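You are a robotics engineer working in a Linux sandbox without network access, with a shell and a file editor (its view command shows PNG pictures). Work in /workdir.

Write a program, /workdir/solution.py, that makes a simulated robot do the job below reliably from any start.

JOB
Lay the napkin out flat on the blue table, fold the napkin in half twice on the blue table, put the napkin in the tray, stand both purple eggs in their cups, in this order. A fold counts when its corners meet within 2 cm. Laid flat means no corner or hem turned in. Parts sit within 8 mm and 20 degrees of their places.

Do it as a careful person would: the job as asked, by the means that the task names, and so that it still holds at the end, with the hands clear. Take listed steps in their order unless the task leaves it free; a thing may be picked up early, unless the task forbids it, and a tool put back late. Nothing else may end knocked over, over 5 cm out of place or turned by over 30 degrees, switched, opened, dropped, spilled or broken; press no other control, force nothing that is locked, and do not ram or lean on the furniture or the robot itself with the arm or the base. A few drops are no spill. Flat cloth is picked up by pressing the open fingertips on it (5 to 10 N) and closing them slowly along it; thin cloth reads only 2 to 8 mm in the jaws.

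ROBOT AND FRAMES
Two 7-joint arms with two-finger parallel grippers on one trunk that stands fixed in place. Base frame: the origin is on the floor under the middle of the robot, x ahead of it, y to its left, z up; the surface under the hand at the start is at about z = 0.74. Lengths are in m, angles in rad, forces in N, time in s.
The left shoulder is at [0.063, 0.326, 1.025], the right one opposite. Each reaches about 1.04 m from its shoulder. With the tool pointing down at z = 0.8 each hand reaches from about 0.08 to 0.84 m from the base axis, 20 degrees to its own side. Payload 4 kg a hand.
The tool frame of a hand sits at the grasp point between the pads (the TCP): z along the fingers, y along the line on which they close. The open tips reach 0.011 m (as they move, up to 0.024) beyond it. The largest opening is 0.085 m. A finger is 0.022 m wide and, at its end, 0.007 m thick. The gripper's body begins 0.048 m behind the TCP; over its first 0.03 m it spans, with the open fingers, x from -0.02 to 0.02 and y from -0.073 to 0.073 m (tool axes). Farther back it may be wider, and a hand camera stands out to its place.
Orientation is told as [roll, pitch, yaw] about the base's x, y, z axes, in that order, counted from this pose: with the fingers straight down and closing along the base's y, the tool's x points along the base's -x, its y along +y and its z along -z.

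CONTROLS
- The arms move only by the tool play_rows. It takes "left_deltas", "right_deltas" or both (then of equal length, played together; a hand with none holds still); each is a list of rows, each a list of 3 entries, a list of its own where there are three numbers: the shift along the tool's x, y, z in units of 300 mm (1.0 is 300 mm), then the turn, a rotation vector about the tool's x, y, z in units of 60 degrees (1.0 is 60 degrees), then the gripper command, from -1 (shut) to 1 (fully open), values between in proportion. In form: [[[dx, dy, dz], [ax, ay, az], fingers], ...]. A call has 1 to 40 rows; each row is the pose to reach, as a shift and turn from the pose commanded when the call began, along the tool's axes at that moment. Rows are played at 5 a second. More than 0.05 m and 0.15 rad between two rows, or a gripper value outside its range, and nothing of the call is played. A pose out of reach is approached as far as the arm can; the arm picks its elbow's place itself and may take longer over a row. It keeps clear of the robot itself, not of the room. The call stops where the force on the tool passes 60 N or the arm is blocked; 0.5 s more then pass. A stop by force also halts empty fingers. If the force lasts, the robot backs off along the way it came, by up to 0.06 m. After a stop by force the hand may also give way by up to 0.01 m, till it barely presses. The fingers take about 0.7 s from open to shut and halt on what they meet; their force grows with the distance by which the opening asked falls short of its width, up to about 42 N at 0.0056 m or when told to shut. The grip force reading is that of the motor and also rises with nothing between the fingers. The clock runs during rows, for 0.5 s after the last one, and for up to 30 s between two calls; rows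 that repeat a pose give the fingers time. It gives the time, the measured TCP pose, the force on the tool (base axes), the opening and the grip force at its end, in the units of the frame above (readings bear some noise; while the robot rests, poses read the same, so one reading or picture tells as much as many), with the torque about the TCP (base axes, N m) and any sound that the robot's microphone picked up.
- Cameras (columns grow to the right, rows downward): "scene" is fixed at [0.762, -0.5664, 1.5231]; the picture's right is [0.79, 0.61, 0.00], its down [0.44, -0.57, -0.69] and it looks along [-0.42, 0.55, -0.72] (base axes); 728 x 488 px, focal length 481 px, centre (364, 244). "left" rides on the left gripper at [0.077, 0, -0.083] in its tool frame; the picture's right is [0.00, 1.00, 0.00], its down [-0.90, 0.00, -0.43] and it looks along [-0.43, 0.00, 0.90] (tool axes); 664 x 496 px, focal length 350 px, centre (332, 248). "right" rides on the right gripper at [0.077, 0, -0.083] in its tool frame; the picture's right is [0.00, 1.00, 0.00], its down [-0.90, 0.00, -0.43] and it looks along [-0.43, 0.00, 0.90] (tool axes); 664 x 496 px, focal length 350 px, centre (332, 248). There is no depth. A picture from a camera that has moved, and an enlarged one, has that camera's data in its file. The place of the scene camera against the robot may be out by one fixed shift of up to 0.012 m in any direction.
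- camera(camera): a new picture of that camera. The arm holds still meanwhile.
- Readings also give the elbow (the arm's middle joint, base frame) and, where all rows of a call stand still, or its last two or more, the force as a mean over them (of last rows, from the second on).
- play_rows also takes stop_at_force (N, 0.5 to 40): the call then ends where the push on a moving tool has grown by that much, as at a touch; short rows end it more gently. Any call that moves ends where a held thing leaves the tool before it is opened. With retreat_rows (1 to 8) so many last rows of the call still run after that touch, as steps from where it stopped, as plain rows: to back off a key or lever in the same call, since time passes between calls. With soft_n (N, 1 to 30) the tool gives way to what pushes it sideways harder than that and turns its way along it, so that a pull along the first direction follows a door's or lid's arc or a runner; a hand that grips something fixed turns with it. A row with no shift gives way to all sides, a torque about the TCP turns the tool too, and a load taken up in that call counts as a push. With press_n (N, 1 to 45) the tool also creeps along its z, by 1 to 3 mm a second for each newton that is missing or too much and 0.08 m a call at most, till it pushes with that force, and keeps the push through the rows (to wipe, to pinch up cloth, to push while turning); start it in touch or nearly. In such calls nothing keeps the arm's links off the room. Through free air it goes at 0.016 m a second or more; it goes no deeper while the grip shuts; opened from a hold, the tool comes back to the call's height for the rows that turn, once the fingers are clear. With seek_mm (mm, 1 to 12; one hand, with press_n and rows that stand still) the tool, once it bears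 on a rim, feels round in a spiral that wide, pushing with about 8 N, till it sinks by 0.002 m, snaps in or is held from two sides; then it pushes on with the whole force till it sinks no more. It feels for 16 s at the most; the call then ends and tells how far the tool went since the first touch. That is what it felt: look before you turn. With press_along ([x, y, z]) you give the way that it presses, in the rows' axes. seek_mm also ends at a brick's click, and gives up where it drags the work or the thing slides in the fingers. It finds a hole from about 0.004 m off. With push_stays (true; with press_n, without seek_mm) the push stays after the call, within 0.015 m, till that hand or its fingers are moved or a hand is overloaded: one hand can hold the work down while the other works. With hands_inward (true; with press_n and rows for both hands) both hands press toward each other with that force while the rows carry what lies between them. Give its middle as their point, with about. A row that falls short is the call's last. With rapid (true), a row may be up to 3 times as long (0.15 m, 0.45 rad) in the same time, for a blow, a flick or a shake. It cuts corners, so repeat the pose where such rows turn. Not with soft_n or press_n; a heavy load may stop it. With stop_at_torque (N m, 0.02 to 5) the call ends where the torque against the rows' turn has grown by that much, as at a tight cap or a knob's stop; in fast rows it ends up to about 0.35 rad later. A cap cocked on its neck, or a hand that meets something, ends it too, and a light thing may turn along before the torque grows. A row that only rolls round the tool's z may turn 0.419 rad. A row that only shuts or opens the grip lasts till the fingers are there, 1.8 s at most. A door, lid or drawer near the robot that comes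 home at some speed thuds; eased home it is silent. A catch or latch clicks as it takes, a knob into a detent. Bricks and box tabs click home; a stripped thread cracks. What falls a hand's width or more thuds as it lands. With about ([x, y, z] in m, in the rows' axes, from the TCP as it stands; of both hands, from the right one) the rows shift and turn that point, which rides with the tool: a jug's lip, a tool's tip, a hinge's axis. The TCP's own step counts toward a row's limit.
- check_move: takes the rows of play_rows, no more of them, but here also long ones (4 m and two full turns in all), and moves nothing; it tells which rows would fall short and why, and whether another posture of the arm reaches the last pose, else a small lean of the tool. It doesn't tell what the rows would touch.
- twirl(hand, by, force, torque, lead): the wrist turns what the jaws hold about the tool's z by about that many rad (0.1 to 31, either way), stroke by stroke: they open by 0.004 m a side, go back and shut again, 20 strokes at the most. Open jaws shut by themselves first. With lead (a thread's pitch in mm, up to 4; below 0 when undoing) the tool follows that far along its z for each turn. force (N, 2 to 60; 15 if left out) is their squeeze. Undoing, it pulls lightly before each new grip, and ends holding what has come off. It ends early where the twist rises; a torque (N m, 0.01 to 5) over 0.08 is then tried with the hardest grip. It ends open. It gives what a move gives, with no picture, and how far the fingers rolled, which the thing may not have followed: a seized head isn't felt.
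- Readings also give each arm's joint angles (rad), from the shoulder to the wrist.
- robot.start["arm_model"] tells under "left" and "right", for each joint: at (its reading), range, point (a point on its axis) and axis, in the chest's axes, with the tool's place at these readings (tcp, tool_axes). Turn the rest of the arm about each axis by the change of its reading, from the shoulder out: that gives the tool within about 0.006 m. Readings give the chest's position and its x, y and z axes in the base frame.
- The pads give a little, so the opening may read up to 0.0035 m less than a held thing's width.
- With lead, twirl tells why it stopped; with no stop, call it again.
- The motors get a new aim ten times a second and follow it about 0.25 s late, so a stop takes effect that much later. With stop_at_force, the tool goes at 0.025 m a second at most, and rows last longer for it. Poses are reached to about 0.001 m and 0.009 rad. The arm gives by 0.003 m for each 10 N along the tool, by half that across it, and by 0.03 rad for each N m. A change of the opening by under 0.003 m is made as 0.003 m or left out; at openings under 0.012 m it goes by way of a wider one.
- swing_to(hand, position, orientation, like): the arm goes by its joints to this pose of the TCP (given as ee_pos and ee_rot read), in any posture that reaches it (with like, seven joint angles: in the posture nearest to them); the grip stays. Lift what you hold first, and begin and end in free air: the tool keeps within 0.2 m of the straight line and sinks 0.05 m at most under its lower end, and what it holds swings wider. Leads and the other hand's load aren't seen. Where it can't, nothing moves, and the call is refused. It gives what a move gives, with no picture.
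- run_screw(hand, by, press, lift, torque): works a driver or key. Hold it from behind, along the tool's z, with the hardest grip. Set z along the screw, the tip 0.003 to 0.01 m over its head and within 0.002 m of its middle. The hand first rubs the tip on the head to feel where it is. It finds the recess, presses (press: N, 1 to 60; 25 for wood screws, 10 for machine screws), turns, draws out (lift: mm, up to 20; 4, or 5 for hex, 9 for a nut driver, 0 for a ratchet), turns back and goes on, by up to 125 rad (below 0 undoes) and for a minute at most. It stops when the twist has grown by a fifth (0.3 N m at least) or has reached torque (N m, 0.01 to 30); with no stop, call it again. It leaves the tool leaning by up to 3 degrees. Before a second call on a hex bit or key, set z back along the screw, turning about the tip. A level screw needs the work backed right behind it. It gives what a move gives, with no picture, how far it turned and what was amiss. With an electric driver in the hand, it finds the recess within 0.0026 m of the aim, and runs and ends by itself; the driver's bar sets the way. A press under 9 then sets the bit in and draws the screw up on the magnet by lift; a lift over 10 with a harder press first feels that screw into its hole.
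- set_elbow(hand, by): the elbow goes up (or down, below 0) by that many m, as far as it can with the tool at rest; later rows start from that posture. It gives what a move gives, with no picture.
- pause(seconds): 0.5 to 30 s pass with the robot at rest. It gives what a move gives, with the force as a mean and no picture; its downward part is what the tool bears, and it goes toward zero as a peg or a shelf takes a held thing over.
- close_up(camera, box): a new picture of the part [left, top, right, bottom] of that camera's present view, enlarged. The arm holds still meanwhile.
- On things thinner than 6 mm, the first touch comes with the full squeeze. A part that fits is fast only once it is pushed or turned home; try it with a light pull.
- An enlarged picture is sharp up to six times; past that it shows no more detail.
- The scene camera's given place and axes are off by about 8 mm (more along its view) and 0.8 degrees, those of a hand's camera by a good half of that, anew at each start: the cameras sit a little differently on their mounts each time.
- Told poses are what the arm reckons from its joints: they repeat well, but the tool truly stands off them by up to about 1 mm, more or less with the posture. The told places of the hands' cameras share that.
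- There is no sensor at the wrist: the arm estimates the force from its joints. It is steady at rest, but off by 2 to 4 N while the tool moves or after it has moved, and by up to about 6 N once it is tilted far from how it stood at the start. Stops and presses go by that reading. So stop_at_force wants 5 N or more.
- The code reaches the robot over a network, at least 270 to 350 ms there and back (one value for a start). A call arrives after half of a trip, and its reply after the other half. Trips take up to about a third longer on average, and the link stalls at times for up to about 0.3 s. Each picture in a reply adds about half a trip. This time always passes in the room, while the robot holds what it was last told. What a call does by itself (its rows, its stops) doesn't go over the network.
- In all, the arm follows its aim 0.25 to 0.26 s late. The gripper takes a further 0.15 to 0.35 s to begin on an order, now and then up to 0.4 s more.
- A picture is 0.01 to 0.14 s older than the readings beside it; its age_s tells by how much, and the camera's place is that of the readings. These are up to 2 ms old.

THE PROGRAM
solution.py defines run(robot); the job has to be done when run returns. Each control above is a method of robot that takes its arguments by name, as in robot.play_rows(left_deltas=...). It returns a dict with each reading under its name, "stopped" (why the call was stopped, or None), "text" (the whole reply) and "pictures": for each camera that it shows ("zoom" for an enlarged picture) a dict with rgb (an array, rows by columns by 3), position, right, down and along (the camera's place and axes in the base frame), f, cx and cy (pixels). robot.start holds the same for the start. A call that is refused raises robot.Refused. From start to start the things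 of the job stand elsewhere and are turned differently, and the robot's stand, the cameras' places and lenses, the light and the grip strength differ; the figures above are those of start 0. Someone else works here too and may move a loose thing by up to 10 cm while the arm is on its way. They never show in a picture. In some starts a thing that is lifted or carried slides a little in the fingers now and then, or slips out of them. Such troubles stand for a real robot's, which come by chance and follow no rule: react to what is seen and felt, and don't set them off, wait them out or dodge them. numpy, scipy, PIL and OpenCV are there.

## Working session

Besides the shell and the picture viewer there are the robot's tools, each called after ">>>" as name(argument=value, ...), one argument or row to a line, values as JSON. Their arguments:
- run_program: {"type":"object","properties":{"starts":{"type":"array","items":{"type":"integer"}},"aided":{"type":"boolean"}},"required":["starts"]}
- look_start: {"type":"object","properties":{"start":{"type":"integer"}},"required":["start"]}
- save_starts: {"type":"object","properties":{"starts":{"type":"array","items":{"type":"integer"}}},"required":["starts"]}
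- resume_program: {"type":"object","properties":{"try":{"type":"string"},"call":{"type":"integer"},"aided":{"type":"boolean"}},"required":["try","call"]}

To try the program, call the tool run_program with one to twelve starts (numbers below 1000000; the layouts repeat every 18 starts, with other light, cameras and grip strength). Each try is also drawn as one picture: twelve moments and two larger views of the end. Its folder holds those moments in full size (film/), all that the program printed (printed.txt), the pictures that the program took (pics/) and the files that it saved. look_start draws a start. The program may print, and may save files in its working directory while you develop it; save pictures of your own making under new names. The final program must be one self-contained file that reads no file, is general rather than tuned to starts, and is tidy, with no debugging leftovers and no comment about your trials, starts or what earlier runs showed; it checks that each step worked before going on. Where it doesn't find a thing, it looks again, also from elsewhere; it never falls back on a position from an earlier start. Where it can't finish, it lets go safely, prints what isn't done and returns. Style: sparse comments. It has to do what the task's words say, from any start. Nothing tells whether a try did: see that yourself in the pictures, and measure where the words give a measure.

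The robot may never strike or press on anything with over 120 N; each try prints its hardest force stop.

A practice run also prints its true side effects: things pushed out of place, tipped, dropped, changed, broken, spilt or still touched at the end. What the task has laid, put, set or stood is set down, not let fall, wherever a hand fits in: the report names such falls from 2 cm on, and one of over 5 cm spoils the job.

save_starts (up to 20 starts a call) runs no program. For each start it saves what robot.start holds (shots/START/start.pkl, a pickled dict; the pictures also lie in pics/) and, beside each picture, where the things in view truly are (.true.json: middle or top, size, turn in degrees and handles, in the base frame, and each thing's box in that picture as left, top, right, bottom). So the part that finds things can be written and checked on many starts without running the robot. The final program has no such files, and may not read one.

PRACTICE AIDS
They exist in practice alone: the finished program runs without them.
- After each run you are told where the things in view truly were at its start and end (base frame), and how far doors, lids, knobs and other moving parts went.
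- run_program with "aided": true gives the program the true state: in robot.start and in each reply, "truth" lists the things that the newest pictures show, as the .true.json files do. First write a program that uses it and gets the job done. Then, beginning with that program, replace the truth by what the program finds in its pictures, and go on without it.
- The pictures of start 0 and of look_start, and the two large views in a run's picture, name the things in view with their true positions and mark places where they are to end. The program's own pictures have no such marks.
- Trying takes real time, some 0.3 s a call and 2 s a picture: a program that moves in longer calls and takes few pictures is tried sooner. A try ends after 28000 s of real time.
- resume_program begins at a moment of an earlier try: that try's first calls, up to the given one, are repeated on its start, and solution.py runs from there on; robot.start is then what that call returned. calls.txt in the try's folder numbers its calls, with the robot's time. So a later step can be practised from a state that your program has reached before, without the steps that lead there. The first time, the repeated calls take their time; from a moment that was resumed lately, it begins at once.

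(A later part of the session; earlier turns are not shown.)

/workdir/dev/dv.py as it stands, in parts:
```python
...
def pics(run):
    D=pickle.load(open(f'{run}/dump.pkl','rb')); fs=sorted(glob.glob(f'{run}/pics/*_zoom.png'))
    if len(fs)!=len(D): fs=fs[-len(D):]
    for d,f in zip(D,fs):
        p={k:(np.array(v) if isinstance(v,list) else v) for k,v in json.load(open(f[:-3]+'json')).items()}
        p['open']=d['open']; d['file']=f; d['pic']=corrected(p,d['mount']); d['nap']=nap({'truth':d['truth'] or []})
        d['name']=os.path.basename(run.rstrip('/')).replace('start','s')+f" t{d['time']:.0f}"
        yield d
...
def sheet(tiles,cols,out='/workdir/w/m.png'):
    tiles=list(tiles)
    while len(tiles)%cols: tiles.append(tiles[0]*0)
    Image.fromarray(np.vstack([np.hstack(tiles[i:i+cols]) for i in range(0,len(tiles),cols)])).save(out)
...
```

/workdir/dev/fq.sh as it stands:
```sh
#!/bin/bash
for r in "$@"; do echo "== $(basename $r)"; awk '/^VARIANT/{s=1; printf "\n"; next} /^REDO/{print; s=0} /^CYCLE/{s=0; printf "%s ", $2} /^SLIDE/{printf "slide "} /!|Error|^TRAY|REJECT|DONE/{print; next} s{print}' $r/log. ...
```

>>> run_program(
  starts=[20,25,26,27,28,29,30,33,34,36,37,39],
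  aided=true,
)

```text
start 20: the program ran to its end; ended at 223 s after 88 calls; force stops 0; side effects: none; picture: runs/082_start20/film.png
truly, at the start (base frame, m): napkin middle [0.42, 0.152, 0.759], its own corners [[0.364, 0.134, 0.741], [0.317, 0.146, 0.758], [0.375, 0.243, 0.741], [0.597, 0.137, 0.741]], 29% lying open; blue table top [0.547, 0.248, 0.74], turned 90.0 degrees; breakfast tray top [0.402, -0.23, 0.745], turned -90.0 degrees; purple egg middle [0.417, -0.407, 0.775], turned 88.0 degrees; purple egg middle [0.484, -0.41, 0.775], turned 88.0 degrees; double egg cup middle [0.525, -0.23, 0.76], turned 90.0 degrees; tray middle [0.402, -0.23, 0.75], turned -90.0 degrees; drying stand middle [0.451, -0.408, 0.747], turned 178.0 degrees; green iced cake middle [0.367, 0.45, 0.752], turned -175.0 degrees
truly, at the end (base frame, m): napkin middle [0.382, 0.234, 0.743], its own corners [[0.296, 0.319, 0.744], [0.299, 0.312, 0.742], [0.297, 0.316, 0.741], [0.297, 0.314, 0.748]], 26% lying open; blue table top [0.547, 0.248, 0.74], turned 90.0 degrees; breakfast tray top [0.402, -0.23, 0.745], turned -90.0 degrees; purple egg middle [0.417, -0.407, 0.775], turned 88.0 degrees; purple egg middle [0.484, -0.41, 0.775], turned 88.0 degrees; tray middle [0.402, -0.23, 0.75], turned -90.0 degrees; double egg cup middle [0.525, -0.23, 0.76], turned 90.0 degrees; drying stand middle [0.451, -0.408, 0.747], turned 178.0 degrees
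truly, parts that move: pink cake box right back ear turns from 90 (shut) to 0 (open) degrees: 0 at the start, 0 to 0 on the way, 0 at the end; pink cake box right side turns from 90 (shut) to 0 (open) degrees: 0 at the start, 0 to 0 on the way, 0 at the end; pink cake box right front ear turns from 90 (shut) to 0 (open) degrees: -0 at the start, -0 to -0 on the way, -0 at the end; pink cake box right lid wing turns from 90 (shut) to 0 (open) degrees: 0 at the start, 0 to 0 on the way, 0 at the end; pink cake box back wall turns from 90 (shut) to 0 (open) degrees: -0 at the start, -0 to -0 on the way, -0 at the end; pink cake box front wall turns from 90 (shut) to 0 (open) degrees: -0 at the start, -0 to -0 on the way, -0 at the end; pink cake box wall top turns from 90 (shut) to 0 (open) degrees: -0 at the start, -0 to -0 on the way, -0 at the end; pink cake box lid flap turns from 90 (shut) to 0 (open) degrees: 0 at the start, 0 to 0 on the way, 0 at the end

start 25: the program ran to its end; ended at 279 s after 109 calls; force stops 0; side effects: none; picture: runs/082_start25/film.png
truly, at the start (base frame, m): napkin middle [0.612, 0.094, 0.756], its own corners [[0.587, 0.067, 0.741], [0.505, 0.114, 0.745], [0.572, 0.199, 0.743], [0.76, 0.044, 0.741]], 32% lying open; blue table top [0.647, 0.248, 0.74], turned 90.0 degrees; breakfast tray top [0.502, -0.23, 0.745], turned -90.0 degrees; purple egg middle [0.47, -0.421, 0.761], turned -141.0 degrees; purple egg middle [0.656, -0.428, 0.775], turned 85.0 degrees; tray middle [0.502, -0.23, 0.75], turned -90.0 degrees; double egg cup middle [0.625, -0.23, 0.76], turned 90.0 degrees; drying stand middle [0.622, -0.425, 0.747], turned 175.0 degrees; green iced cake middle [0.467, 0.45, 0.752], turned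 -175.0 degrees
truly, at the end (base frame, m): napkin middle [0.432, 0.216, 0.743], its own corners [[0.339, 0.294, 0.743], [0.351, 0.299, 0.741], [0.351, 0.301, 0.741], [0.351, 0.303, 0.746]], 26% lying open; blue table top [0.647, 0.248, 0.74], turned 90.0 degrees; breakfast tray top [0.502, -0.23, 0.745], turned -90.0 degrees; purple egg middle [0.47, -0.421, 0.761], turned -141.0 degrees; purple egg middle [0.656, -0.428, 0.775], turned 85.0 degrees; tray middle [0.502, -0.23, 0.75], turned -90.0 degrees; double egg cup middle [0.625, -0.23, 0.76], turned 90.0 degrees; drying stand middle [0.622, -0.425, 0.747], turned 175.0 degrees
truly, parts that move: pink cake box right front ear turns from 90 (shut) to 0 (open) degrees: -0 at the start, -0 to -0 on the way, -0 at the end; pink cake box right side turns from 90 (shut) to 0 (open) degrees: 0 at the start, 0 to 0 on the way, 0 at the end; pink cake box right back ear turns from 90 (shut) to 0 (open) degrees: 0 at the start, 0 to 0 on the way, 0 at the end; pink cake box right lid wing turns from 90 (shut) to 0 (open) degrees: 0 at the start, 0 to 0 on the way, 0 at the end; pink cake box back wall turns from 90 (shut) to 0 (open) degrees: -0 at the start, -0 to -0 on the way, -0 at the end; pink cake box lid turns from 90 (shut) to 0 (open) degrees: -0 at the start, -0 to -0 on the way, -0 at the end; pink cake box front wall turns from 90 (shut) to 0 (open) degrees: -0 at the start, -0 to -0 on the way, -0 at the end; pink cake box lid flap turns from 90 (shut) to 0 (open) degrees: 0 at the start, 0 to 0 on the way, 0 at the end

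start 26: the program ran to its end; ended at 247 s after 102 calls; force stops 0; side effects: none; picture: runs/082_start26/film.png
truly, at the start (base frame, m): napkin middle [0.644, 0.104, 0.758], its own corners [[0.614, 0.079, 0.741], [0.556, 0.111, 0.785], [0.623, 0.203, 0.741], [0.796, 0.065, 0.741]], 34% lying open; blue table top [0.647, 0.198, 0.74], turned 90.0 degrees; breakfast tray top [0.502, -0.28, 0.745], turned -90.0 degrees; purple egg middle [0.443, -0.467, 0.775], turned 90.0 degrees; purple egg middle [0.778, -0.415, 0.761], turned 90.0 degrees; green iced cake middle [0.467, 0.4, 0.752], turned -175.0 degrees; drying stand middle [0.477, -0.467, 0.747], turned -180.0 degrees
truly, at the end (base frame, m): napkin middle [0.429, 0.161, 0.742], its own corners [[0.35, 0.249, 0.745], [0.343, 0.247, 0.744], [0.344, 0.248, 0.741], [0.344, 0.235, 0.752]], 26% lying open; blue table top [0.647, 0.198, 0.74], turned 90.0 degrees; breakfast tray top [0.502, -0.28, 0.745], turned -90.0 degrees; purple egg middle [0.443, -0.467, 0.775], turned 90.0 degrees; purple egg middle [0.778, -0.415, 0.761], turned 90.0 degrees; tray middle [0.502, -0.28, 0.75], turned -90.0 degrees; drying stand middle [0.477, -0.467, 0.747], turned -180.0 degrees; double egg cup middle [0.625, -0.28, 0.76], turned 90.0 degrees
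truly, parts that move: pink cake box right front ear turns from 90 (shut) to 0 (open) degrees: -0 at the start, -0 to -0 on the way, -0 at the end; pink cake box right side turns from 90 (shut) to 0 (open) degrees: 0 at the start, 0 to 0 on the way, 0 at the end; pink cake box right back ear turns from 90 (shut) to 0 (open) degrees: 0 at the start, 0 to 0 on the way, 0 at the end; pink cake box right lid wing turns from 90 (shut) to 0 (open) degrees: 0 at the start, 0 to 0 on the way, 0 at the end; pink cake box back wall turns from 90 (shut) to 0 (open) degrees: -0 at the start, -0 to -0 on the way, -0 at the end; pink cake box lid turns from 90 (shut) to 0 (open) degrees: -0 at the start, -0 to -0 on the way, -0 at the end; pink cake box lid flap turns from 90 (shut) to 0 (open) degrees: 0 at the start, 0 to 0 on the way, 0 at the end; pink cake box front wall turns from 90 (shut) to 0 (open) degrees: -0 at the start, -0 to -0 on the way, -0 at the end

start 27: the program ran to its end; ended at 219 s after 88 calls; force stops 0; side effects: none; picture: runs/082_start27/film.png
truly, at the start (base frame, m): napkin middle [0.484, 0.236, 0.755], its own corners [[0.448, 0.221, 0.741], [0.393, 0.289, 0.745], [0.506, 0.329, 0.741], [0.594, 0.114, 0.741]], 32% lying open; blue table top [0.547, 0.398, 0.74], turned 90.0 degrees; breakfast tray top [0.402, -0.08, 0.745], turned -90.0 degrees; purple egg middle [0.264, -0.277, 0.761], turned 26.0 degrees; purple egg middle [0.595, -0.292, 0.761], turned 42.0 degrees; double egg cup middle [0.525, -0.08, 0.76], turned 90.0 degrees; tray middle [0.402, -0.08, 0.75], turned -90.0 degrees; green iced cake middle [0.367, 0.6, 0.752], turned -175.0 degrees; drying stand middle [0.437, -0.265, 0.747], turned -180.0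 degrees; pink cake box right back ear middle [0.488, 0.692, 0.741], turned to 0.0 degrees (shut 90.0, open 0.0); pink cake box right lid wing middle [0.574, 0.702, 0.741], turned to 0.0 degrees (shut 90.0, open 0.0); pink cake box right side middle [0.4, 0.692, 0.741], turned to 0.0 degrees (shut 90.0, open 0.0); pink cake box right front ear middle [0.31, 0.692, 0.741], turned to -0.0 degrees (shut 90.0, open 0.0); pink cake box lid middle [0.572, 0.8, 0.741], turned to -0.0 degrees (shut 90.0, open 0.0); pink cake box back wall middle [0.489, 0.8, 0.741], turned to -0.0 degrees (shut 90.0, open 0.0); pink cake box lid flap middle [0.65, 0.8, 0.741], turned to 0.0 degrees (shut 90.0, open 0.0)
truly, at the end (base frame, m): napkin middle [0.384, 0.366, 0.742], its own corners [[0.298, 0.447, 0.744], [0.298, 0.448, 0.743], [0.297, 0.451, 0.741], [0.297, 0.445, 0.744]], 26% lying open; blue table top [0.547, 0.398, 0.74], turned 90.0 degrees; breakfast tray top [0.402, -0.08, 0.745], turned -90.0 degrees; purple egg middle [0.264, -0.277, 0.761], turned 26.0 degrees; purple egg middle [0.595, -0.292, 0.761], turned 42.0 degrees; tray middle [0.402, -0.08, 0.75], turned -90.0 degrees; double egg cup middle [0.525, -0.08, 0.76], turned 90.0 degrees; drying stand middle [0.437, -0.265, 0.747], turned -180.0 degrees
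truly, parts that move: pink cake box right back ear turns from 90 (shut) to 0 (open) degrees: 0 at the start, 0 to 0 on the way, 0 at the end; pink cake box right lid wing turns from 90 (shut) to 0 (open) degrees: 0 at the start, 0 to 0 on the way, 0 at the end; pink cake box right side turns from 90 (shut) to 0 (open) degrees: 0 at the start, 0 to 0 on the way, 0 at the end; pink cake box right front ear turns from 90 (shut) to 0 (open) degrees: -0 at the start, -0 to -0 on the way, -0 at the end; pink cake box lid turns from 90 (shut) to 0 (open) degrees: -0 at the start, -0 to -0 on the way, -0 at the end; pink cake box back wall turns from 90 (shut) to 0 (open) degrees: -0 at the start, -0 to -0 on the way, -0 at the end; pink cake box lid flap turns from 90 (shut) to 0 (open) degrees: 0 at the start, 0 to 0 on the way, 0 at the end; pink cake box front wall turns from 90 (shut) to 0 (open) degrees: -0 at the start, -0 to -0 on the way, -0 at the end

start 28: the program ran to its end; ended at 215 s after 88 calls; force stops 0; side effects: none; picture: runs/082_start28/film.png
truly, at the start (base frame, m): napkin middle [0.544, 0.262, 0.756], its own corners [[0.505, 0.252, 0.741], [0.444, 0.294, 0.748], [0.549, 0.363, 0.741], [0.69, 0.18, 0.743]], 33% lying open; blue table top [0.547, 0.348, 0.74], turned 90.0 degrees; breakfast tray top [0.402, -0.13, 0.745], turned -90.0 degrees; purple egg middle [0.353, -0.31, 0.775], turned 70.0 degrees; purple egg middle [0.65, -0.268, 0.761], turned 25.0 degrees; double egg cup middle [0.525, -0.13, 0.76], turned 90.0 degrees; tray middle [0.402, -0.13, 0.75], turned -90.0 degrees; drying stand middle [0.384, -0.322, 0.747], turned 160.0 degrees; green iced cake middle [0.367, 0.55, 0.752], turned -175.0 degrees
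truly, at the end (base frame, m): napkin middle [0.38, 0.323, 0.742], its own corners [[0.289, 0.402, 0.741], [0.296, 0.403, 0.742], [0.299, 0.405, 0.742], [0.288, 0.394, 0.751]], 27% lying open; blue table top [0.547, 0.348, 0.74], turned 90.0 degrees; breakfast tray top [0.402, -0.13, 0.745], turned -90.0 degrees; purple egg middle [0.353, -0.31, 0.775], turned 70.0 degrees; purple egg middle [0.65, -0.268, 0.761], turned 25.0 degrees; tray middle [0.402, -0.13, 0.75], turned -90.0 degrees; double egg cup middle [0.525, -0.13, 0.76], turned 90.0 degrees; drying stand middle [0.384, -0.322, 0.747], turned 160.0 degrees
truly, parts that move: pink cake box right back ear turns from 90 (shut) to 0 (open) degrees: 0 at the start, 0 to 0 on the way, 0 at the end; pink cake box right lid wing turns from 90 (shut) to 0 (open) degrees: 0 at the start, 0 to 0 on the way, 0 at the end; pink cake box right side turns from 90 (shut) to 0 (open) degrees: 0 at the start, 0 to 0 on the way, 0 at the end; pink cake box right front ear turns from 90 (shut) to 0 (open) degrees: -0 at the start, -0 to -0 on the way, -0 at the end; pink cake box lid turns from 90 (shut) to 0 (open) degrees: -0 at the start, -0 to -0 on the way, -0 at the end; pink cake box back wall turns from 90 (shut) to 0 (open) degrees: -0 at the start, -0 to -0 on the way, -0 at the end; pink cake box lid flap turns from 90 (shut) to 0 (open) degrees: 0 at the start, 0 to 0 on the way, 0 at the end; pink cake box front wall turns from 90 (shut) to 0 (open) degrees: -0 at the start, -0 to -0 on the way, -0 at the end

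start 29: the program ran to its end; ended at 287 s after 112 calls; force stops 0; side effects: none; picture: runs/082_start29/film.png
truly, at the start (base frame, m): napkin middle [0.651, 0.239, 0.758], its own corners [[0.611, 0.213, 0.74], [0.546, 0.241, 0.747], [0.625, 0.327, 0.741], [0.813, 0.186, 0.741]], 35% lying open; breakfast tray top [0.502, -0.18, 0.745], turned -90.0 degrees; purple egg middle [0.714, -0.316, 0.761], turned 108.0 degrees; purple egg middle [0.354, -0.361, 0.761], turned -4.0 degrees; green iced cake middle [0.467, 0.5, 0.752], turned -175.0 degrees; drying stand middle [0.537, -0.365, 0.747], turned -180.0 degrees
truly, at the end (base frame, m): napkin middle [0.434, 0.275, 0.742], its own corners [[0.343, 0.341, 0.75], [0.341, 0.349, 0.741], [0.342, 0.35, 0.741], [0.338, 0.342, 0.75]], 26% lying open; blue table top [0.647, 0.298, 0.74], turned 90.0 degrees; breakfast tray top [0.502, -0.18, 0.745], turned -90.0 degrees; purple egg middle [0.714, -0.316, 0.761], turned 108.0 degrees; purple egg middle [0.354, -0.361, 0.761], turned -4.0 degrees; tray middle [0.502, -0.18, 0.75], turned -90.0 degrees; drying stand middle [0.537, -0.365, 0.747], turned -180.0 degrees; double egg cup middle [0.625, -0.18, 0.76], turned 90.0 degrees
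truly, parts that move: pink cake box right back ear turns from 90 (shut) to 0 (open) degrees: 0 at the start, 0 to 0 on the way, 0 at the end; pink cake box right lid wing turns from 90 (shut) to 0 (open) degrees: 0 at the start, 0 to 0 on the way, 0 at the end; pink cake box right side turns from 90 (shut) to 0 (open) degrees: 0 at the start, 0 to 0 on the way, 0 at the end; pink cake box right front ear turns from 90 (shut) to 0 (open) degrees: -0 at the start, -0 to -0 on the way, -0 at the end; pink cake box lid turns from 90 (shut) to 0 (open) degrees: -0 at the start, -0 to -0 on the way, -0 at the end; pink cake box back wall turns from 90 (shut) to 0 (open) degrees: -0 at the start, -0 to -0 on the way, -0 at the end; pink cake box lid flap turns from 90 (shut) to 0 (open) degrees: 0 at the start, 0 to 0 on the way, 0 at the end; pink cake box front wall turns from 90 (shut) to 0 (open) degrees: -0 at the start, -0 to -0 on the way, -0 at the end

start 30: the program ran to its end; ended at 321 s after 121 calls; force stops 0; side effects: none; picture: runs/082_start30/film.png
truly, at the start (base frame, m): napkin middle [0.517, 0.199, 0.758], its own corners [[0.492, 0.151, 0.741], [0.405, 0.19, 0.751], [0.485, 0.29, 0.74], [0.679, 0.183, 0.741]], 30% lying open; blue table top [0.547, 0.298, 0.74], turned 90.0 degrees; breakfast tray top [0.402, -0.18, 0.745], turned -90.0 degrees; purple egg middle [0.627, -0.377, 0.761], turned 65.0 degrees; purple egg middle [0.32, -0.406, 0.761], turned -14.0 degrees; double egg cup middle [0.525, -0.18, 0.76], turned 90.0 degrees; tray middle [0.402, -0.18, 0.75], turned -90.0 degrees; drying stand middle [0.437, -0.365, 0.747], turned -180.0 degrees; green iced cake middle [0.367, 0.5, 0.752], turned -175.0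 degrees; pink cake box right back ear middle [0.488, 0.592, 0.741], turned to 0.0 degrees (shut 90.0, open 0.0); pink cake box right side middle [0.4, 0.592, 0.741], turned to 0.0 degrees (shut 90.0, open 0.0); pink cake box right lid wing middle [0.574, 0.602, 0.741], turned to 0.0 degrees (shut 90.0, open 0.0)
truly, at the end (base frame, m): napkin middle [0.376, 0.258, 0.743], its own corners [[0.287, 0.33, 0.743], [0.295, 0.349, 0.741], [0.296, 0.352, 0.741], [0.324, 0.318, 0.742]], 26% lying open; blue table top [0.547, 0.298, 0.74], turned 90.0 degrees; breakfast tray top [0.402, -0.18, 0.745], turned -90.0 degrees; purple egg middle [0.627, -0.377, 0.761], turned 65.0 degrees; purple egg middle [0.32, -0.406, 0.761], turned -14.0 degrees; tray middle [0.402, -0.18, 0.75], turned -90.0 degrees; double egg cup middle [0.525, -0.18, 0.76], turned 90.0 degrees; drying stand middle [0.437, -0.365, 0.747], turned -180.0 degrees
truly, parts that move: pink cake box right back ear turns from 90 (shut) to 0 (open) degrees: 0 at the start, 0 to 0 on the way, 0 at the end; pink cake box right side turns from 90 (shut) to 0 (open) degrees: 0 at the start, 0 to 0 on the way, 0 at the end; pink cake box right lid wing turns from 90 (shut) to 0 (open) degrees: 0 at the start, 0 to 0 on the way, 0 at the end; pink cake box right front ear turns from 90 (shut) to 0 (open) degrees: -0 at the start, -0 to -0 on the way, -0 at the end; pink cake box lid turns from 90 (shut) to 0 (open) degrees: -0 at the start, -0 to -0 on the way, -0 at the end; pink cake box lid flap turns from 90 (shut) to 0 (open) degrees: 0 at the start, 0 to 0 on the way, 0 at the end; pink cake box inner wall turns from 90 (shut) to 0 (open) degrees: 0 at the start, 0 to 0 on the way, 0 at the end

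start 33: the program ran to its end; ended at 276 s after 102 calls; force stops 1, the hardest at 60 N; side effects: none; picture: runs/082_start33/film.png
truly, at the start (base frame, m): napkin middle [0.662, 0.328, 0.759], its own corners [[0.63, 0.313, 0.741], [0.563, 0.351, 0.741], [0.654, 0.423, 0.741], [0.798, 0.253, 0.741]], 28% lying open; blue table top [0.697, 0.398, 0.74], turned 90.0 degrees; breakfast tray top [0.552, -0.08, 0.745], turned -90.0 degrees; purple egg middle [0.423, -0.273, 0.761], turned 0.0 degrees; purple egg middle [0.777, -0.271, 0.761], turned 17.0 degrees; green iced cake middle [0.517, 0.6, 0.752], turned -175.0 degrees
truly, at the end (base frame, m): napkin middle [0.458, 0.401, 0.744], its own corners [[0.429, 0.524, 0.751], [0.423, 0.519, 0.741], [0.417, 0.513, 0.741], [0.468, 0.481, 0.747]], 26% lying open; blue table top [0.697, 0.398, 0.74], turned 90.0 degrees; breakfast tray top [0.552, -0.08, 0.745], turned -90.0 degrees; purple egg middle [0.423, -0.273, 0.761], turned 0.0 degrees; purple egg middle [0.777, -0.271, 0.761], turned 17.0 degrees; tray middle [0.552, -0.08, 0.75], turned -90.0 degrees; drying stand middle [0.587, -0.265, 0.747], turned -180.0 degrees; double egg cup middle [0.675, -0.08, 0.76], turned 90.0 degrees
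truly, parts that move: pink cake box right back ear turns from 90 (shut) to 0 (open) degrees: 0 at the start, 0 to 0 on the way, 0 at the end; pink cake box right side turns from 90 (shut) to 0 (open) degrees: 0 at the start, 0 to 0 on the way, 0 at the end; pink cake box right lid wing turns from 90 (shut) to 0 (open) degrees: 0 at the start, 0 to 0 on the way, 0 at the end; pink cake box right front ear turns from 90 (shut) to 0 (open) degrees: -0 at the start, -0 to -0 on the way, -0 at the end; pink cake box back wall turns from 90 (shut) to 0 (open) degrees: -0 at the start, -0 to -0 on the way, -0 at the end; pink cake box lid turns from 90 (shut) to 0 (open) degrees: -0 at the start, -0 to -0 on the way, -0 at the end; pink cake box lid flap turns from 90 (shut) to 0 (open) degrees: 0 at the start, 0 to 0 on the way, 0 at the end; pink cake box wall top turns from 90 (shut) to 0 (open) degrees: -0 at the start, -0 to -0 on the way, -0 at the end

start 34: the program ran to its end; ended at 328 s after 126 calls; force stops 0; side effects: none; picture: runs/082_start34/film.png
truly, at the start (base frame, m): napkin middle [0.508, 0.107, 0.756], its own corners [[0.49, 0.076, 0.74], [0.428, 0.056, 0.745], [0.402, 0.193, 0.741], [0.671, 0.115, 0.742]], 36% lying open; blue table top [0.547, 0.198, 0.74], turned 90.0 degrees; breakfast tray top [0.402, -0.28, 0.745], turned -90.0 degrees; purple egg middle [0.355, -0.54, 0.761], turned -165.0 degrees; purple egg middle [0.527, -0.501, 0.775], turned 89.0 degrees; double egg cup middle [0.525, -0.28, 0.76], turned 90.0 degrees; drying stand middle [0.493, -0.501, 0.747], turned 179.0 degrees; tray middle [0.402, -0.28, 0.75], turned -90.0 degrees; green iced cake middle [0.367, 0.4, 0.752], turned -175.0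 degrees
truly, at the end (base frame, m): napkin middle [0.373, 0.162, 0.742], its own corners [[0.292, 0.241, 0.752], [0.288, 0.249, 0.741], [0.289, 0.252, 0.744], [0.294, 0.243, 0.751]], 27% lying open; blue table top [0.547, 0.198, 0.74], turned 90.0 degrees; breakfast tray top [0.402, -0.28, 0.745], turned -90.0 degrees; purple egg middle [0.355, -0.54, 0.761], turned -165.0 degrees; purple egg middle [0.527, -0.501, 0.775], turned 89.0 degrees; tray middle [0.402, -0.28, 0.75], turned -90.0 degrees; double egg cup middle [0.525, -0.28, 0.76], turned 90.0 degrees; drying stand middle [0.493, -0.501, 0.747], turned 179.0 degrees
truly, parts that move: pink cake box right back ear turns from 90 (shut) to 0 (open) degrees: 0 at the start, 0 to 0 on the way, 0 at the end; pink cake box right side turns from 90 (shut) to 0 (open) degrees: 0 at the start, 0 to 0 on the way, 0 at the end; pink cake box right front ear turns from 90 (shut) to 0 (open) degrees: -0 at the start, -0 to -0 on the way, -0 at the end; pink cake box right lid wing turns from 90 (shut) to 0 (open) degrees: 0 at the start, 0 to 0 on the way, 0 at the end; pink cake box front wall turns from 90 (shut) to 0 (open) degrees: -0 at the start, -0 to -0 on the way, -0 at the end; pink cake box back wall turns from 90 (shut) to 0 (open) degrees: -0 at the start, -0 to -0 on the way, -0 at the end; pink cake box lid turns from 90 (shut) to 0 (open) degrees: -0 at the start, -0 to -0 on the way, -0 at the end; pink cake box inner wall turns from 90 (shut) to 0 (open) degrees: 0 at the start, 0 to 0 on the way, 0 at the end

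start 36: the program ran to its end; ended at 197 s after 81 calls; force stops 0; side effects: none; picture: runs/082_start36/film.png
truly, at the start (base frame, m): napkin middle [0.569, 0.157, 0.756], its own corners [[0.532, 0.149, 0.741], [0.465, 0.186, 0.754], [0.565, 0.277, 0.741], [0.7, 0.075, 0.741]], 31% lying open; blue table top [0.597, 0.298, 0.74], turned 90.0 degrees; breakfast tray top [0.452, -0.18, 0.745], turned -90.0 degrees; purple egg middle [0.382, -0.395, 0.775], turned 90.0 degrees; purple egg middle [0.45, -0.395, 0.775], turned 90.0 degrees; double egg cup middle [0.575, -0.18, 0.76], turned 90.0 degrees; tray middle [0.452, -0.18, 0.75], turned -90.0 degrees; drying stand middle [0.416, -0.395, 0.747], turned 180.0 degrees; green iced cake middle [0.417, 0.5, 0.752], turned -175.0 degrees
truly, at the end (base frame, m): napkin middle [0.384, 0.262, 0.743], its own corners [[0.293, 0.341, 0.742], [0.295, 0.339, 0.742], [0.295, 0.346, 0.741], [0.29, 0.324, 0.746]], 26% lying open; blue table top [0.597, 0.298, 0.74], turned 90.0 degrees; breakfast tray top [0.452, -0.18, 0.745], turned -90.0 degrees; purple egg middle [0.382, -0.395, 0.775], turned 90.0 degrees; purple egg middle [0.45, -0.395, 0.775], turned 90.0 degrees; tray middle [0.452, -0.18, 0.75], turned -90.0 degrees; double egg cup middle [0.575, -0.18, 0.76], turned 90.0 degrees; drying stand middle [0.416, -0.395, 0.747], turned 180.0 degrees
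truly, parts that move: pink cake box right side turns from 90 (shut) to 0 (open) degrees: 0 at the start, 0 to 0 on the way, 0 at the end; pink cake box right back ear turns from 90 (shut) to 0 (open) degrees: 0 at the start, 0 to 0 on the way, 0 at the end; pink cake box right lid wing turns from 90 (shut) to 0 (open) degrees: 0 at the start, 0 to 0 on the way, 0 at the end; pink cake box right front ear turns from 90 (shut) to 0 (open) degrees: -0 at the start, -0 to -0 on the way, -0 at the end; pink cake box back wall turns from 90 (shut) to 0 (open) degrees: -0 at the start, -0 to -0 on the way, -0 at the end; pink cake box lid turns from 90 (shut) to 0 (open) degrees: -0 at the start, -0 to -0 on the way, -0 at the end; pink cake box lid flap turns from 90 (shut) to 0 (open) degrees: 0 at the start, 0 to 0 on the way, 0 at the end

start 37: the program ran to its end; ended at 312 s after 124 calls; force stops 0; side effects: none; picture: runs/082_start37/film.png
truly, at the start (base frame, m): napkin middle [0.592, 0.152, 0.757], its own corners [[0.576, 0.114, 0.741], [0.488, 0.175, 0.751], [0.522, 0.257, 0.741], [0.732, 0.102, 0.741]], 31% lying open; blue table top [0.597, 0.248, 0.74], turned 90.0 degrees; breakfast tray top [0.452, -0.23, 0.745], turned -90.0 degrees; purple egg middle [0.346, -0.41, 0.761], turned 173.0 degrees; purple egg middle [0.666, -0.392, 0.761], turned 59.0 degrees; drying stand middle [0.487, -0.415, 0.747], turned -180.0 degrees; green iced cake middle [0.417, 0.45, 0.752], turned -175.0 degrees
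truly, at the end (base frame, m): napkin middle [0.374, 0.214, 0.742], its own corners [[0.287, 0.293, 0.745], [0.294, 0.301, 0.741], [0.296, 0.305, 0.741], [0.289, 0.3, 0.741]], 27% lying open; blue table top [0.597, 0.248, 0.74], turned 90.0 degrees; breakfast tray top [0.452, -0.23, 0.745], turned -90.0 degrees; purple egg middle [0.346, -0.41, 0.761], turned 173.0 degrees; purple egg middle [0.666, -0.392, 0.761], turned 59.0 degrees; tray middle [0.452, -0.23, 0.75], turned -90.0 degrees; double egg cup middle [0.575, -0.23, 0.76], turned 90.0 degrees; drying stand middle [0.487, -0.415, 0.747], turned -180.0 degrees
truly, parts that move: pink cake box right side turns from 90 (shut) to 0 (open) degrees: 0 at the start, 0 to 0 on the way, 0 at the end; pink cake box right back ear turns from 90 (shut) to 0 (open) degrees: 0 at the start, 0 to 0 on the way, 0 at the end; pink cake box right front ear turns from 90 (shut) to 0 (open) degrees: -0 at the start, -0 to -0 on the way, -0 at the end; pink cake box right lid wing turns from 90 (shut) to 0 (open) degrees: 0 at the start, 0 to 0 on the way, 0 at the end; pink cake box back wall turns from 90 (shut) to 0 (open) degrees: -0 at the start, -0 to -0 on the way, -0 at the end; pink cake box lid turns from 90 (shut) to 0 (open) degrees: -0 at the start, -0 to -0 on the way, -0 at the end; pink cake box front wall turns from 90 (shut) to 0 (open) degrees: -0 at the start, -0 to -0 on the way, -0 at the end; pink cake box lid flap turns from 90 (shut) to 0 (open) degrees: 0 at the start, 0 to 0 on the way, 0 at the end

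start 39: the program ran to its end; ended at 282 s after 109 calls; force stops 0; side effects: none; picture: runs/082_start39/film.png
truly, at the start (base frame, m): napkin middle [0.646, 0.212, 0.756], its own corners [[0.609, 0.199, 0.741], [0.552, 0.261, 0.751], [0.631, 0.321, 0.741], [0.769, 0.108, 0.742]], 32% lying open; blue table top [0.697, 0.348, 0.74], turned 90.0 degrees; breakfast tray top [0.552, -0.13, 0.745], turned -90.0 degrees; purple egg middle [0.442, -0.31, 0.761], turned -150.0 degrees; purple egg middle [0.77, -0.296, 0.761], turned 133.0 degrees
truly, at the end (base frame, m): napkin middle [0.483, 0.317, 0.743], its own corners [[0.398, 0.401, 0.744], [0.395, 0.396, 0.742], [0.395, 0.398, 0.741], [0.399, 0.403, 0.746]], 26% lying open; blue table top [0.697, 0.348, 0.74], turned 90.0 degrees; breakfast tray top [0.552, -0.13, 0.745], turned -90.0 degrees; purple egg middle [0.442, -0.31, 0.761], turned -150.0 degrees; purple egg middle [0.77, -0.296, 0.761], turned 133.0 degrees; tray middle [0.552, -0.13, 0.75], turned -90.0 degrees; drying stand middle [0.587, -0.315, 0.747], turned -180.0 degrees; double egg cup middle [0.675, -0.13, 0.76], turned 90.0 degrees
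truly, parts that move: pink cake box right back ear turns from 90 (shut) to 0 (open) degrees: 0 at the start, 0 to 0 on the way, 0 at the end; pink cake box right side turns from 90 (shut) to 0 (open) degrees: 0 at the start, 0 to 0 on the way, 0 at the end; pink cake box right lid wing turns from 90 (shut) to 0 (open) degrees: 0 at the start, 0 to 0 on the way, 0 at the end; pink cake box right front ear turns from 90 (shut) to 0 (open) degrees: -0 at the start, -0 to -0 on the way, -0 at the end; pink cake box lid turns from 90 (shut) to 0 (open) degrees: -0 at the start, -0 to -0 on the way, -0 at the end; pink cake box lid flap turns from 90 (shut) to 0 (open) degrees: 0 at the start, 0 to 0 on the way, 0 at the end
```

```bash
cd /workdir/dev; F='^w|@(raised|look|opened|swept)|FOLD|corner|missed|lost|!|Error|TRAY|REDO|REJECT|pinch' ./fq.sh ../runs/082_* | cut -c1-150 | sed -E 's/ B \[[^]]*\] \[[^]]*\]//; s/\((l|r) [-0-9.]+,[-0-9.]+ /(/g; s/ \[0,0\]$//' | tr '\n' '~' | sed -E 's/~  @swept/ >/g; s/~  pinch [0-9.]+/ P/g; s/~~/ /g' | tr '~' '\n'; cat dv.py
```

```text
== 082_start20 w1  P [(0.002),(0.002)]
  @look [4,-7,-12] [2,-1,-2] FOLD 152.5 0.51 gap [3,14]  l 178 3 0.99 [4,-5]  r 180 4 0.99 [4,2] P [(0.0043),(0.002)]
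  @opened [-79,-2,16] [-87,-17,18] > [3,1,7] [-80,-65,4] > [2,1,4] [-47,-59,6] > [3,1,3] [-2,0,7]
  @look [3,1,3] [-2,0,7] FOLD 222.2 0.26 gap 8  l [178,185,181,174] 1 0.98 [3,-3]
== 082_start25 w1 w-1  P [(0.002),(0.002)]
  @look [0,-3,-3] [1,-1,0] FOLD 204.3 0.5 gap [1,4]  l 179 3 0.97 [4,-2]  r 179 2 0.99 [3,1] P [(0.0024),(0.0048)]
  @opened [-16,1,17] [-25,2,23] > [-15,1,15] [-24,2,24] > [-10,11,12] [-3,-2,10] > [-7,12,2] [2,0,5]
  @look [-7,12,2] [2,0,5] FOLD 278.3 0.26 gap 15  l [179,192,179,176] 6 0.93 [12,1]
== 082_start26 w1 w-1  P [(0.0021),(0.0021)]
  @look [-2,-2,-2] [2,-2,-9] FOLD 175.9 0.5 gap [3,9]  l 179 5 0.98 [3,-3]  r 178 3 0.98 [3,0] P [(0.0067),(0.004)]
  @opened [-3,-13,7] [-63,4,11] > [-2,-13,7] [-51,2,5] > [-1,-8,6] [-19,-2,17] > [1,-6,4] [-13,0,11]
  @look [1,-6,4] [-13,0,11] FOLD 246.1 0.26 gap 17  l [179,180,181,178] 4 0.98 [1,-15]
== 082_start27 w1  P [(0.002),(0.002)]
  @look [2,-5,-6] [2,0,0] FOLD 145.4 0.5 gap [2,8]  l 178 4 0.98 [4,-6]  r 180 4 0.98 [5,2] P [(0.0059),(0.0033)]
  @opened [-6,-3,9] [-15,-2,12] > [-4,-4,6] [-9,-1,11] > [-4,-2,3] [-7,-1,3] > [-4,-1,3] [-6,0,3]
  @look [-4,-1,3] [-6,0,3] FOLD 218.5 0.26 gap 7  l [179,180,180,179] 3 0.97 [1,-5]
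== 082_start28 w1  P [(0.0032),(0.0019)]
  @look [-1,-5,-1] [4,-6,-7] FOLD 144.9 0.51 gap [5,10]  l 179 6 0.99 [4,-8]  r 180 4 0.98 [5,1] P [(0.0072),(0.0053)]
  @opened [-11,0,3] [-27,5,4] > [-11,2,3] [-25,9,7] > [-4,8,-1] [-14,11,9] > [-3,10,-1] [-11,11,9]
  @look [-3,10,-1] [-11,11,9] FOLD 214.4 0.27 gap 18  l [179,189,179,178] 6 0.89 [1,-8]
== 082_start29 w1 w-1T  P [(0.0024),(0.0021)]
  @look [1,-4,-3] [3,8,-1] FOLD 215.7 0.51 gap [5,9]  l 178 5 0.99 [1,-2]  r 179 6 0.97 [3,9] P [(0.0059),(0.0021)]
  @opened [-14,-6,19] [-61,9,15] > [-13,-4,19] [-43,1,13] > [-10,0,16] [-14,-1,15] > [-7,3,9] [-8,-2,9]
  @look [-7,3,9] [-8,-2,9] FOLD 286.6 0.26 gap 13  l [179,185,184,174] 8 0.98 [8,-8]
== 082_start30 w1 w-1T  P [(0.0021),(0.0021)]
  @look [1,-2,-4] [2,10,-9] FOLD 243.8 0.5 gap [5,14]  l 179 6 0.98 [4,0]  r 180 2 0.99 [2,5] P [(0.0032),(0.0047)]
  @opened [-20,-28,2] [-20,2,8] > [-21,-28,2] [-21,4,8] > [-21,-26,2] [-20,3,7] > [-31,-29,1] [-19,8,2]
  @look [-31,-29,1] [-19,8,2] FOLD 320.5 0.26 gap 44  l [179,188,187,179] 11 0.87 [2,-23]
== 082_start33 w1 w-1  P [(0.0019),(0.0019)]
  @look [0,-6,-1] [2,-5,0] FOLD 194.9 0.51 gap [5,6]  l 178 2 0.99 [2,-4]  r 178 4 0.99 [3,2] P [(0.0029),(0.0053)]
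  @opened [-7,-8,12] [-42,-33,17] > [-7,-7,12] [-36,-23,18] > [-4,-1,11] [-35,-14,21]
   ! 266.5 stopped in row 16 (right hand): the force on the tool passed its limit at 60 N (the readings are from after the stop); the commanded pose i > [11,-12,10] [-32,-51,6]
  @look [11,-12,10] [-32,-51,6] FOLD 275.3 0.26 gap 61 REDO 275.3
== 082_start34 w1 w-1T w-1  P [(0.0019),(0.0019)]
  @look [2,2,-8] [3,3,0] FOLD 255.2 0.5 gap [4,8]  l 179 3 0.98 [2,-2]  r 179 4 0.98 [3,2] P [(0.0061),(0.0053)]
  @opened [-24,-8,24] [-14,-15,20] > [-19,-5,20] [-13,-13,17] > [-14,-6,18] [-10,-10,14] > [-8,-4,11] [-6,-6,10]
  @look [-8,-4,11] [-6,-6,10] FOLD 327.6 0.27 gap 14  l [179,179,183,179] 2 0.99 [2,-12]
== 082_start36 w1  P [(0.0024),(0.0019)]
  @look [-2,-8,-1] [0,-10,-1] FOLD 122.4 0.51 gap [8,10]  l 178 4 0.98 [4,-6]  r 179 2 0.99 [3,0] P [(0.0043),(0.004)]
  @opened [-7,-1,2] [-20,1,7] > [-7,0,1] [-20,4,5] > [-7,1,1] [-19,2,5] > [-5,2,1] [-22,5,5]
  @look [-5,2,1] [-22,5,5] FOLD 196 0.26 gap 23  l [178,182,181,176] 5 0.87 [0,-17]
== 082_start37 w1 w-1T  P [(0.002),(0.002)]
  @look [4,4,-8] [1,6,-7] FOLD 238.9 0.51 gap [9,9]  l 178 4 0.96 [1,-1]  r 181 3 0.97 [3,5] P [(0.0064),(0.0048)]
  @opened [0,-2,2] [-13,3,19] > [0,-1,2] [-13,3,19] > [0,2,1] [-8,4,6] > [-1,5,0] [-8,7,4]
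  @look [-1,5,0] [-8,7,4] FOLD 311.2 0.27 gap 16  l [178,188,187,180] 9 0.95 [1,-14]
== 082_start39 w1 w-1  P [(0.002),(0.002)]
  @look [1,-4,-1] [0,-2,-1] FOLD 207.4 0.5 gap [2,4]  l 179 3 0.98 [4,-3]  r 179 3 0.99 [2,1] P [(0.0047),(0.0035)]
  @opened [2,-3,9] [-8,-1,12] > [2,-3,9] [-1,-4,13] > [2,-3,5] [3,-5,7] > [3,-3,3] [5,-4,5]
  @look [3,-3,3] [5,-4,5] FOLD 281.2 0.26 gap 9  l [178,180,181,179] 4 0.98 [3,-1]
import pickle, json, glob, os, sys
from PIL import Image
_d=os.path.dirname(os.path.abspath(__file__))
exec(open(_d+'/core.py').read()); exec(open(_d+'/vis.py').read())
def pics(run):
    D=pickle.load(open(f'{run}/dump.pkl','rb')); fs=sorted(glob.glob(f'{run}/pics/*_zoom.png'))
    if len(fs)!=len(D): fs=fs[-len(D):]
    for d,f in zip(D,fs):
        p={k:(np.array(v) if isinstance(v,list) else v) for k,v in json.load(open(f[:-3]+'json')).items()}
        p['open']=d['open']; d['file']=f; d['pic']=corrected(p,d['mount']); d['nap']=nap({'truth':d['truth'] or []})
        d['name']=os.path.basename(run.rstrip('/')).replace('start','s')+f" t{d['time']:.0f}"
        yield d
def rgb(d):
    d['pic']['rgb']=np.array(Image.open(d['file']).convert('RGB')); return d['pic']
def tile(d,span,px,centre=None,marks=True):
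    pic=rgb(d); T=d['nap']
    c=np.array(centre if centre is not None else T['centre'][:2] if T else onto(pic,[332,248],TABLE))
    pl=Plan(pic,c-span/2,c+span/2+span/px,0.741,span/px); im=np.ascontiguousarray(pl.rgb[:px,:px][::-1,::-1].clip(0,255).astype('u1'))
    if T and marks:
        for j,q in enumerate(T['own_corners']):
            rc=(np.array(q[:2])-pl.lo)/pl.res; P=(int(px-1-rc[1]),int(px-1-rc[0]))
            cv2.circle(im,P,2,(255,0,0),-1); cv2.putText(im,f"{j}",(P[0]+3,P[1]),0,0.4,(255,0,0),1)
    cv2.putText(im,d['name']+(f" {T['lies_open']}" if T else '')+' '+d['tag'],(2,11),0,0.4,(255,255,255),1)
    return im
def sheet(tiles,cols,out='/workdir/w/m.png'):
    tiles=list(tiles)
    while len(tiles)%cols: tiles.append(tiles[0]*0)
    Image.fromarray(np.vstack([np.hstack(tiles[i:i+cols]) for i in range(0,len(tiles),cols)])).save(out)
def high(d): return d['pic']['position'][2]>1.2 and d['time']>73
if __name__=='__main__':
    cols,span,px=int(sys.argv[1]),float(sys.argv[2]),int(sys.argv[3]); cond=sys.argv[4]
    sheet([tile(d,span,px) for r in sys.argv[5:] for d in pics(r) if eval(cond,globals(),dict(d=d,t=d['time'],tag=d['tag']))][:60],cols)
```

```bash
cd /workdir/dev; grep -E "!|arms" ../runs/082_start33/log.txt | cut -c1-300; grep -n -E "^(9[0-9]|10[0-2]) " ../runs/082_start33/calls.txt | tr '\n' ';'; ls ../runs/082_start33/film; cat > t37.py <<'E'
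from dv import *
T=[]
for r in sys.argv[1:]:
    ds=[d for d in pics(r) if d['tag'] in ('lifted','high','mid','low','carried') and d['hand']=='left' and 'f' in d]
    T.append(np.hstack([cv2.resize(np.array(Image.open(d['file']).convert('RGB')),(320,239),interpolation=cv2.INTER_AREA) for d in ds[:5]]))
sheet(T,1)
E
python t37.py ../runs/082_start{20,30,36,39}
```

```text
  arms [0.304, 0.3379, 1.368] [-0.01, 0.613, 0.33, 2.4, 0.932, -0.342, -0.71] [0.3781, -0.068, 1.11] [0.703, 1.375, -0.579, 0.576, 0.129, 0.723, -0.749] [-0.0392, -0.6816]
   ! 266.5 stopped in row 16 (right hand): the force on the tool passed its limit at 60 N (the readings are from after the stop); the commanded pose is now the measured one
90:90 254.5 s play_rows;91:91 255.8 s play_rows;92:92 256.2 s close_up;93:93 258.4 s play_rows;94:94 260.2 s play_rows;95:95 262.3 s play_rows;96:96 266.5 s play_rows;97:97 267.9 s play_rows;98:98 268.3 s close_up;99:99 272.0 s play_rows;100:100 272.4 s close_up;101:101 275.3 s play_rows;102:102 275.7 s close_up;00_0s.png
01_25s.png
02_38s.png
03_61s.png
04_85s.png
05_103s.png
06_116s.png
07_144s.png
08_177s.png
09_215s.png
10_241s.png
11_276s.png
```

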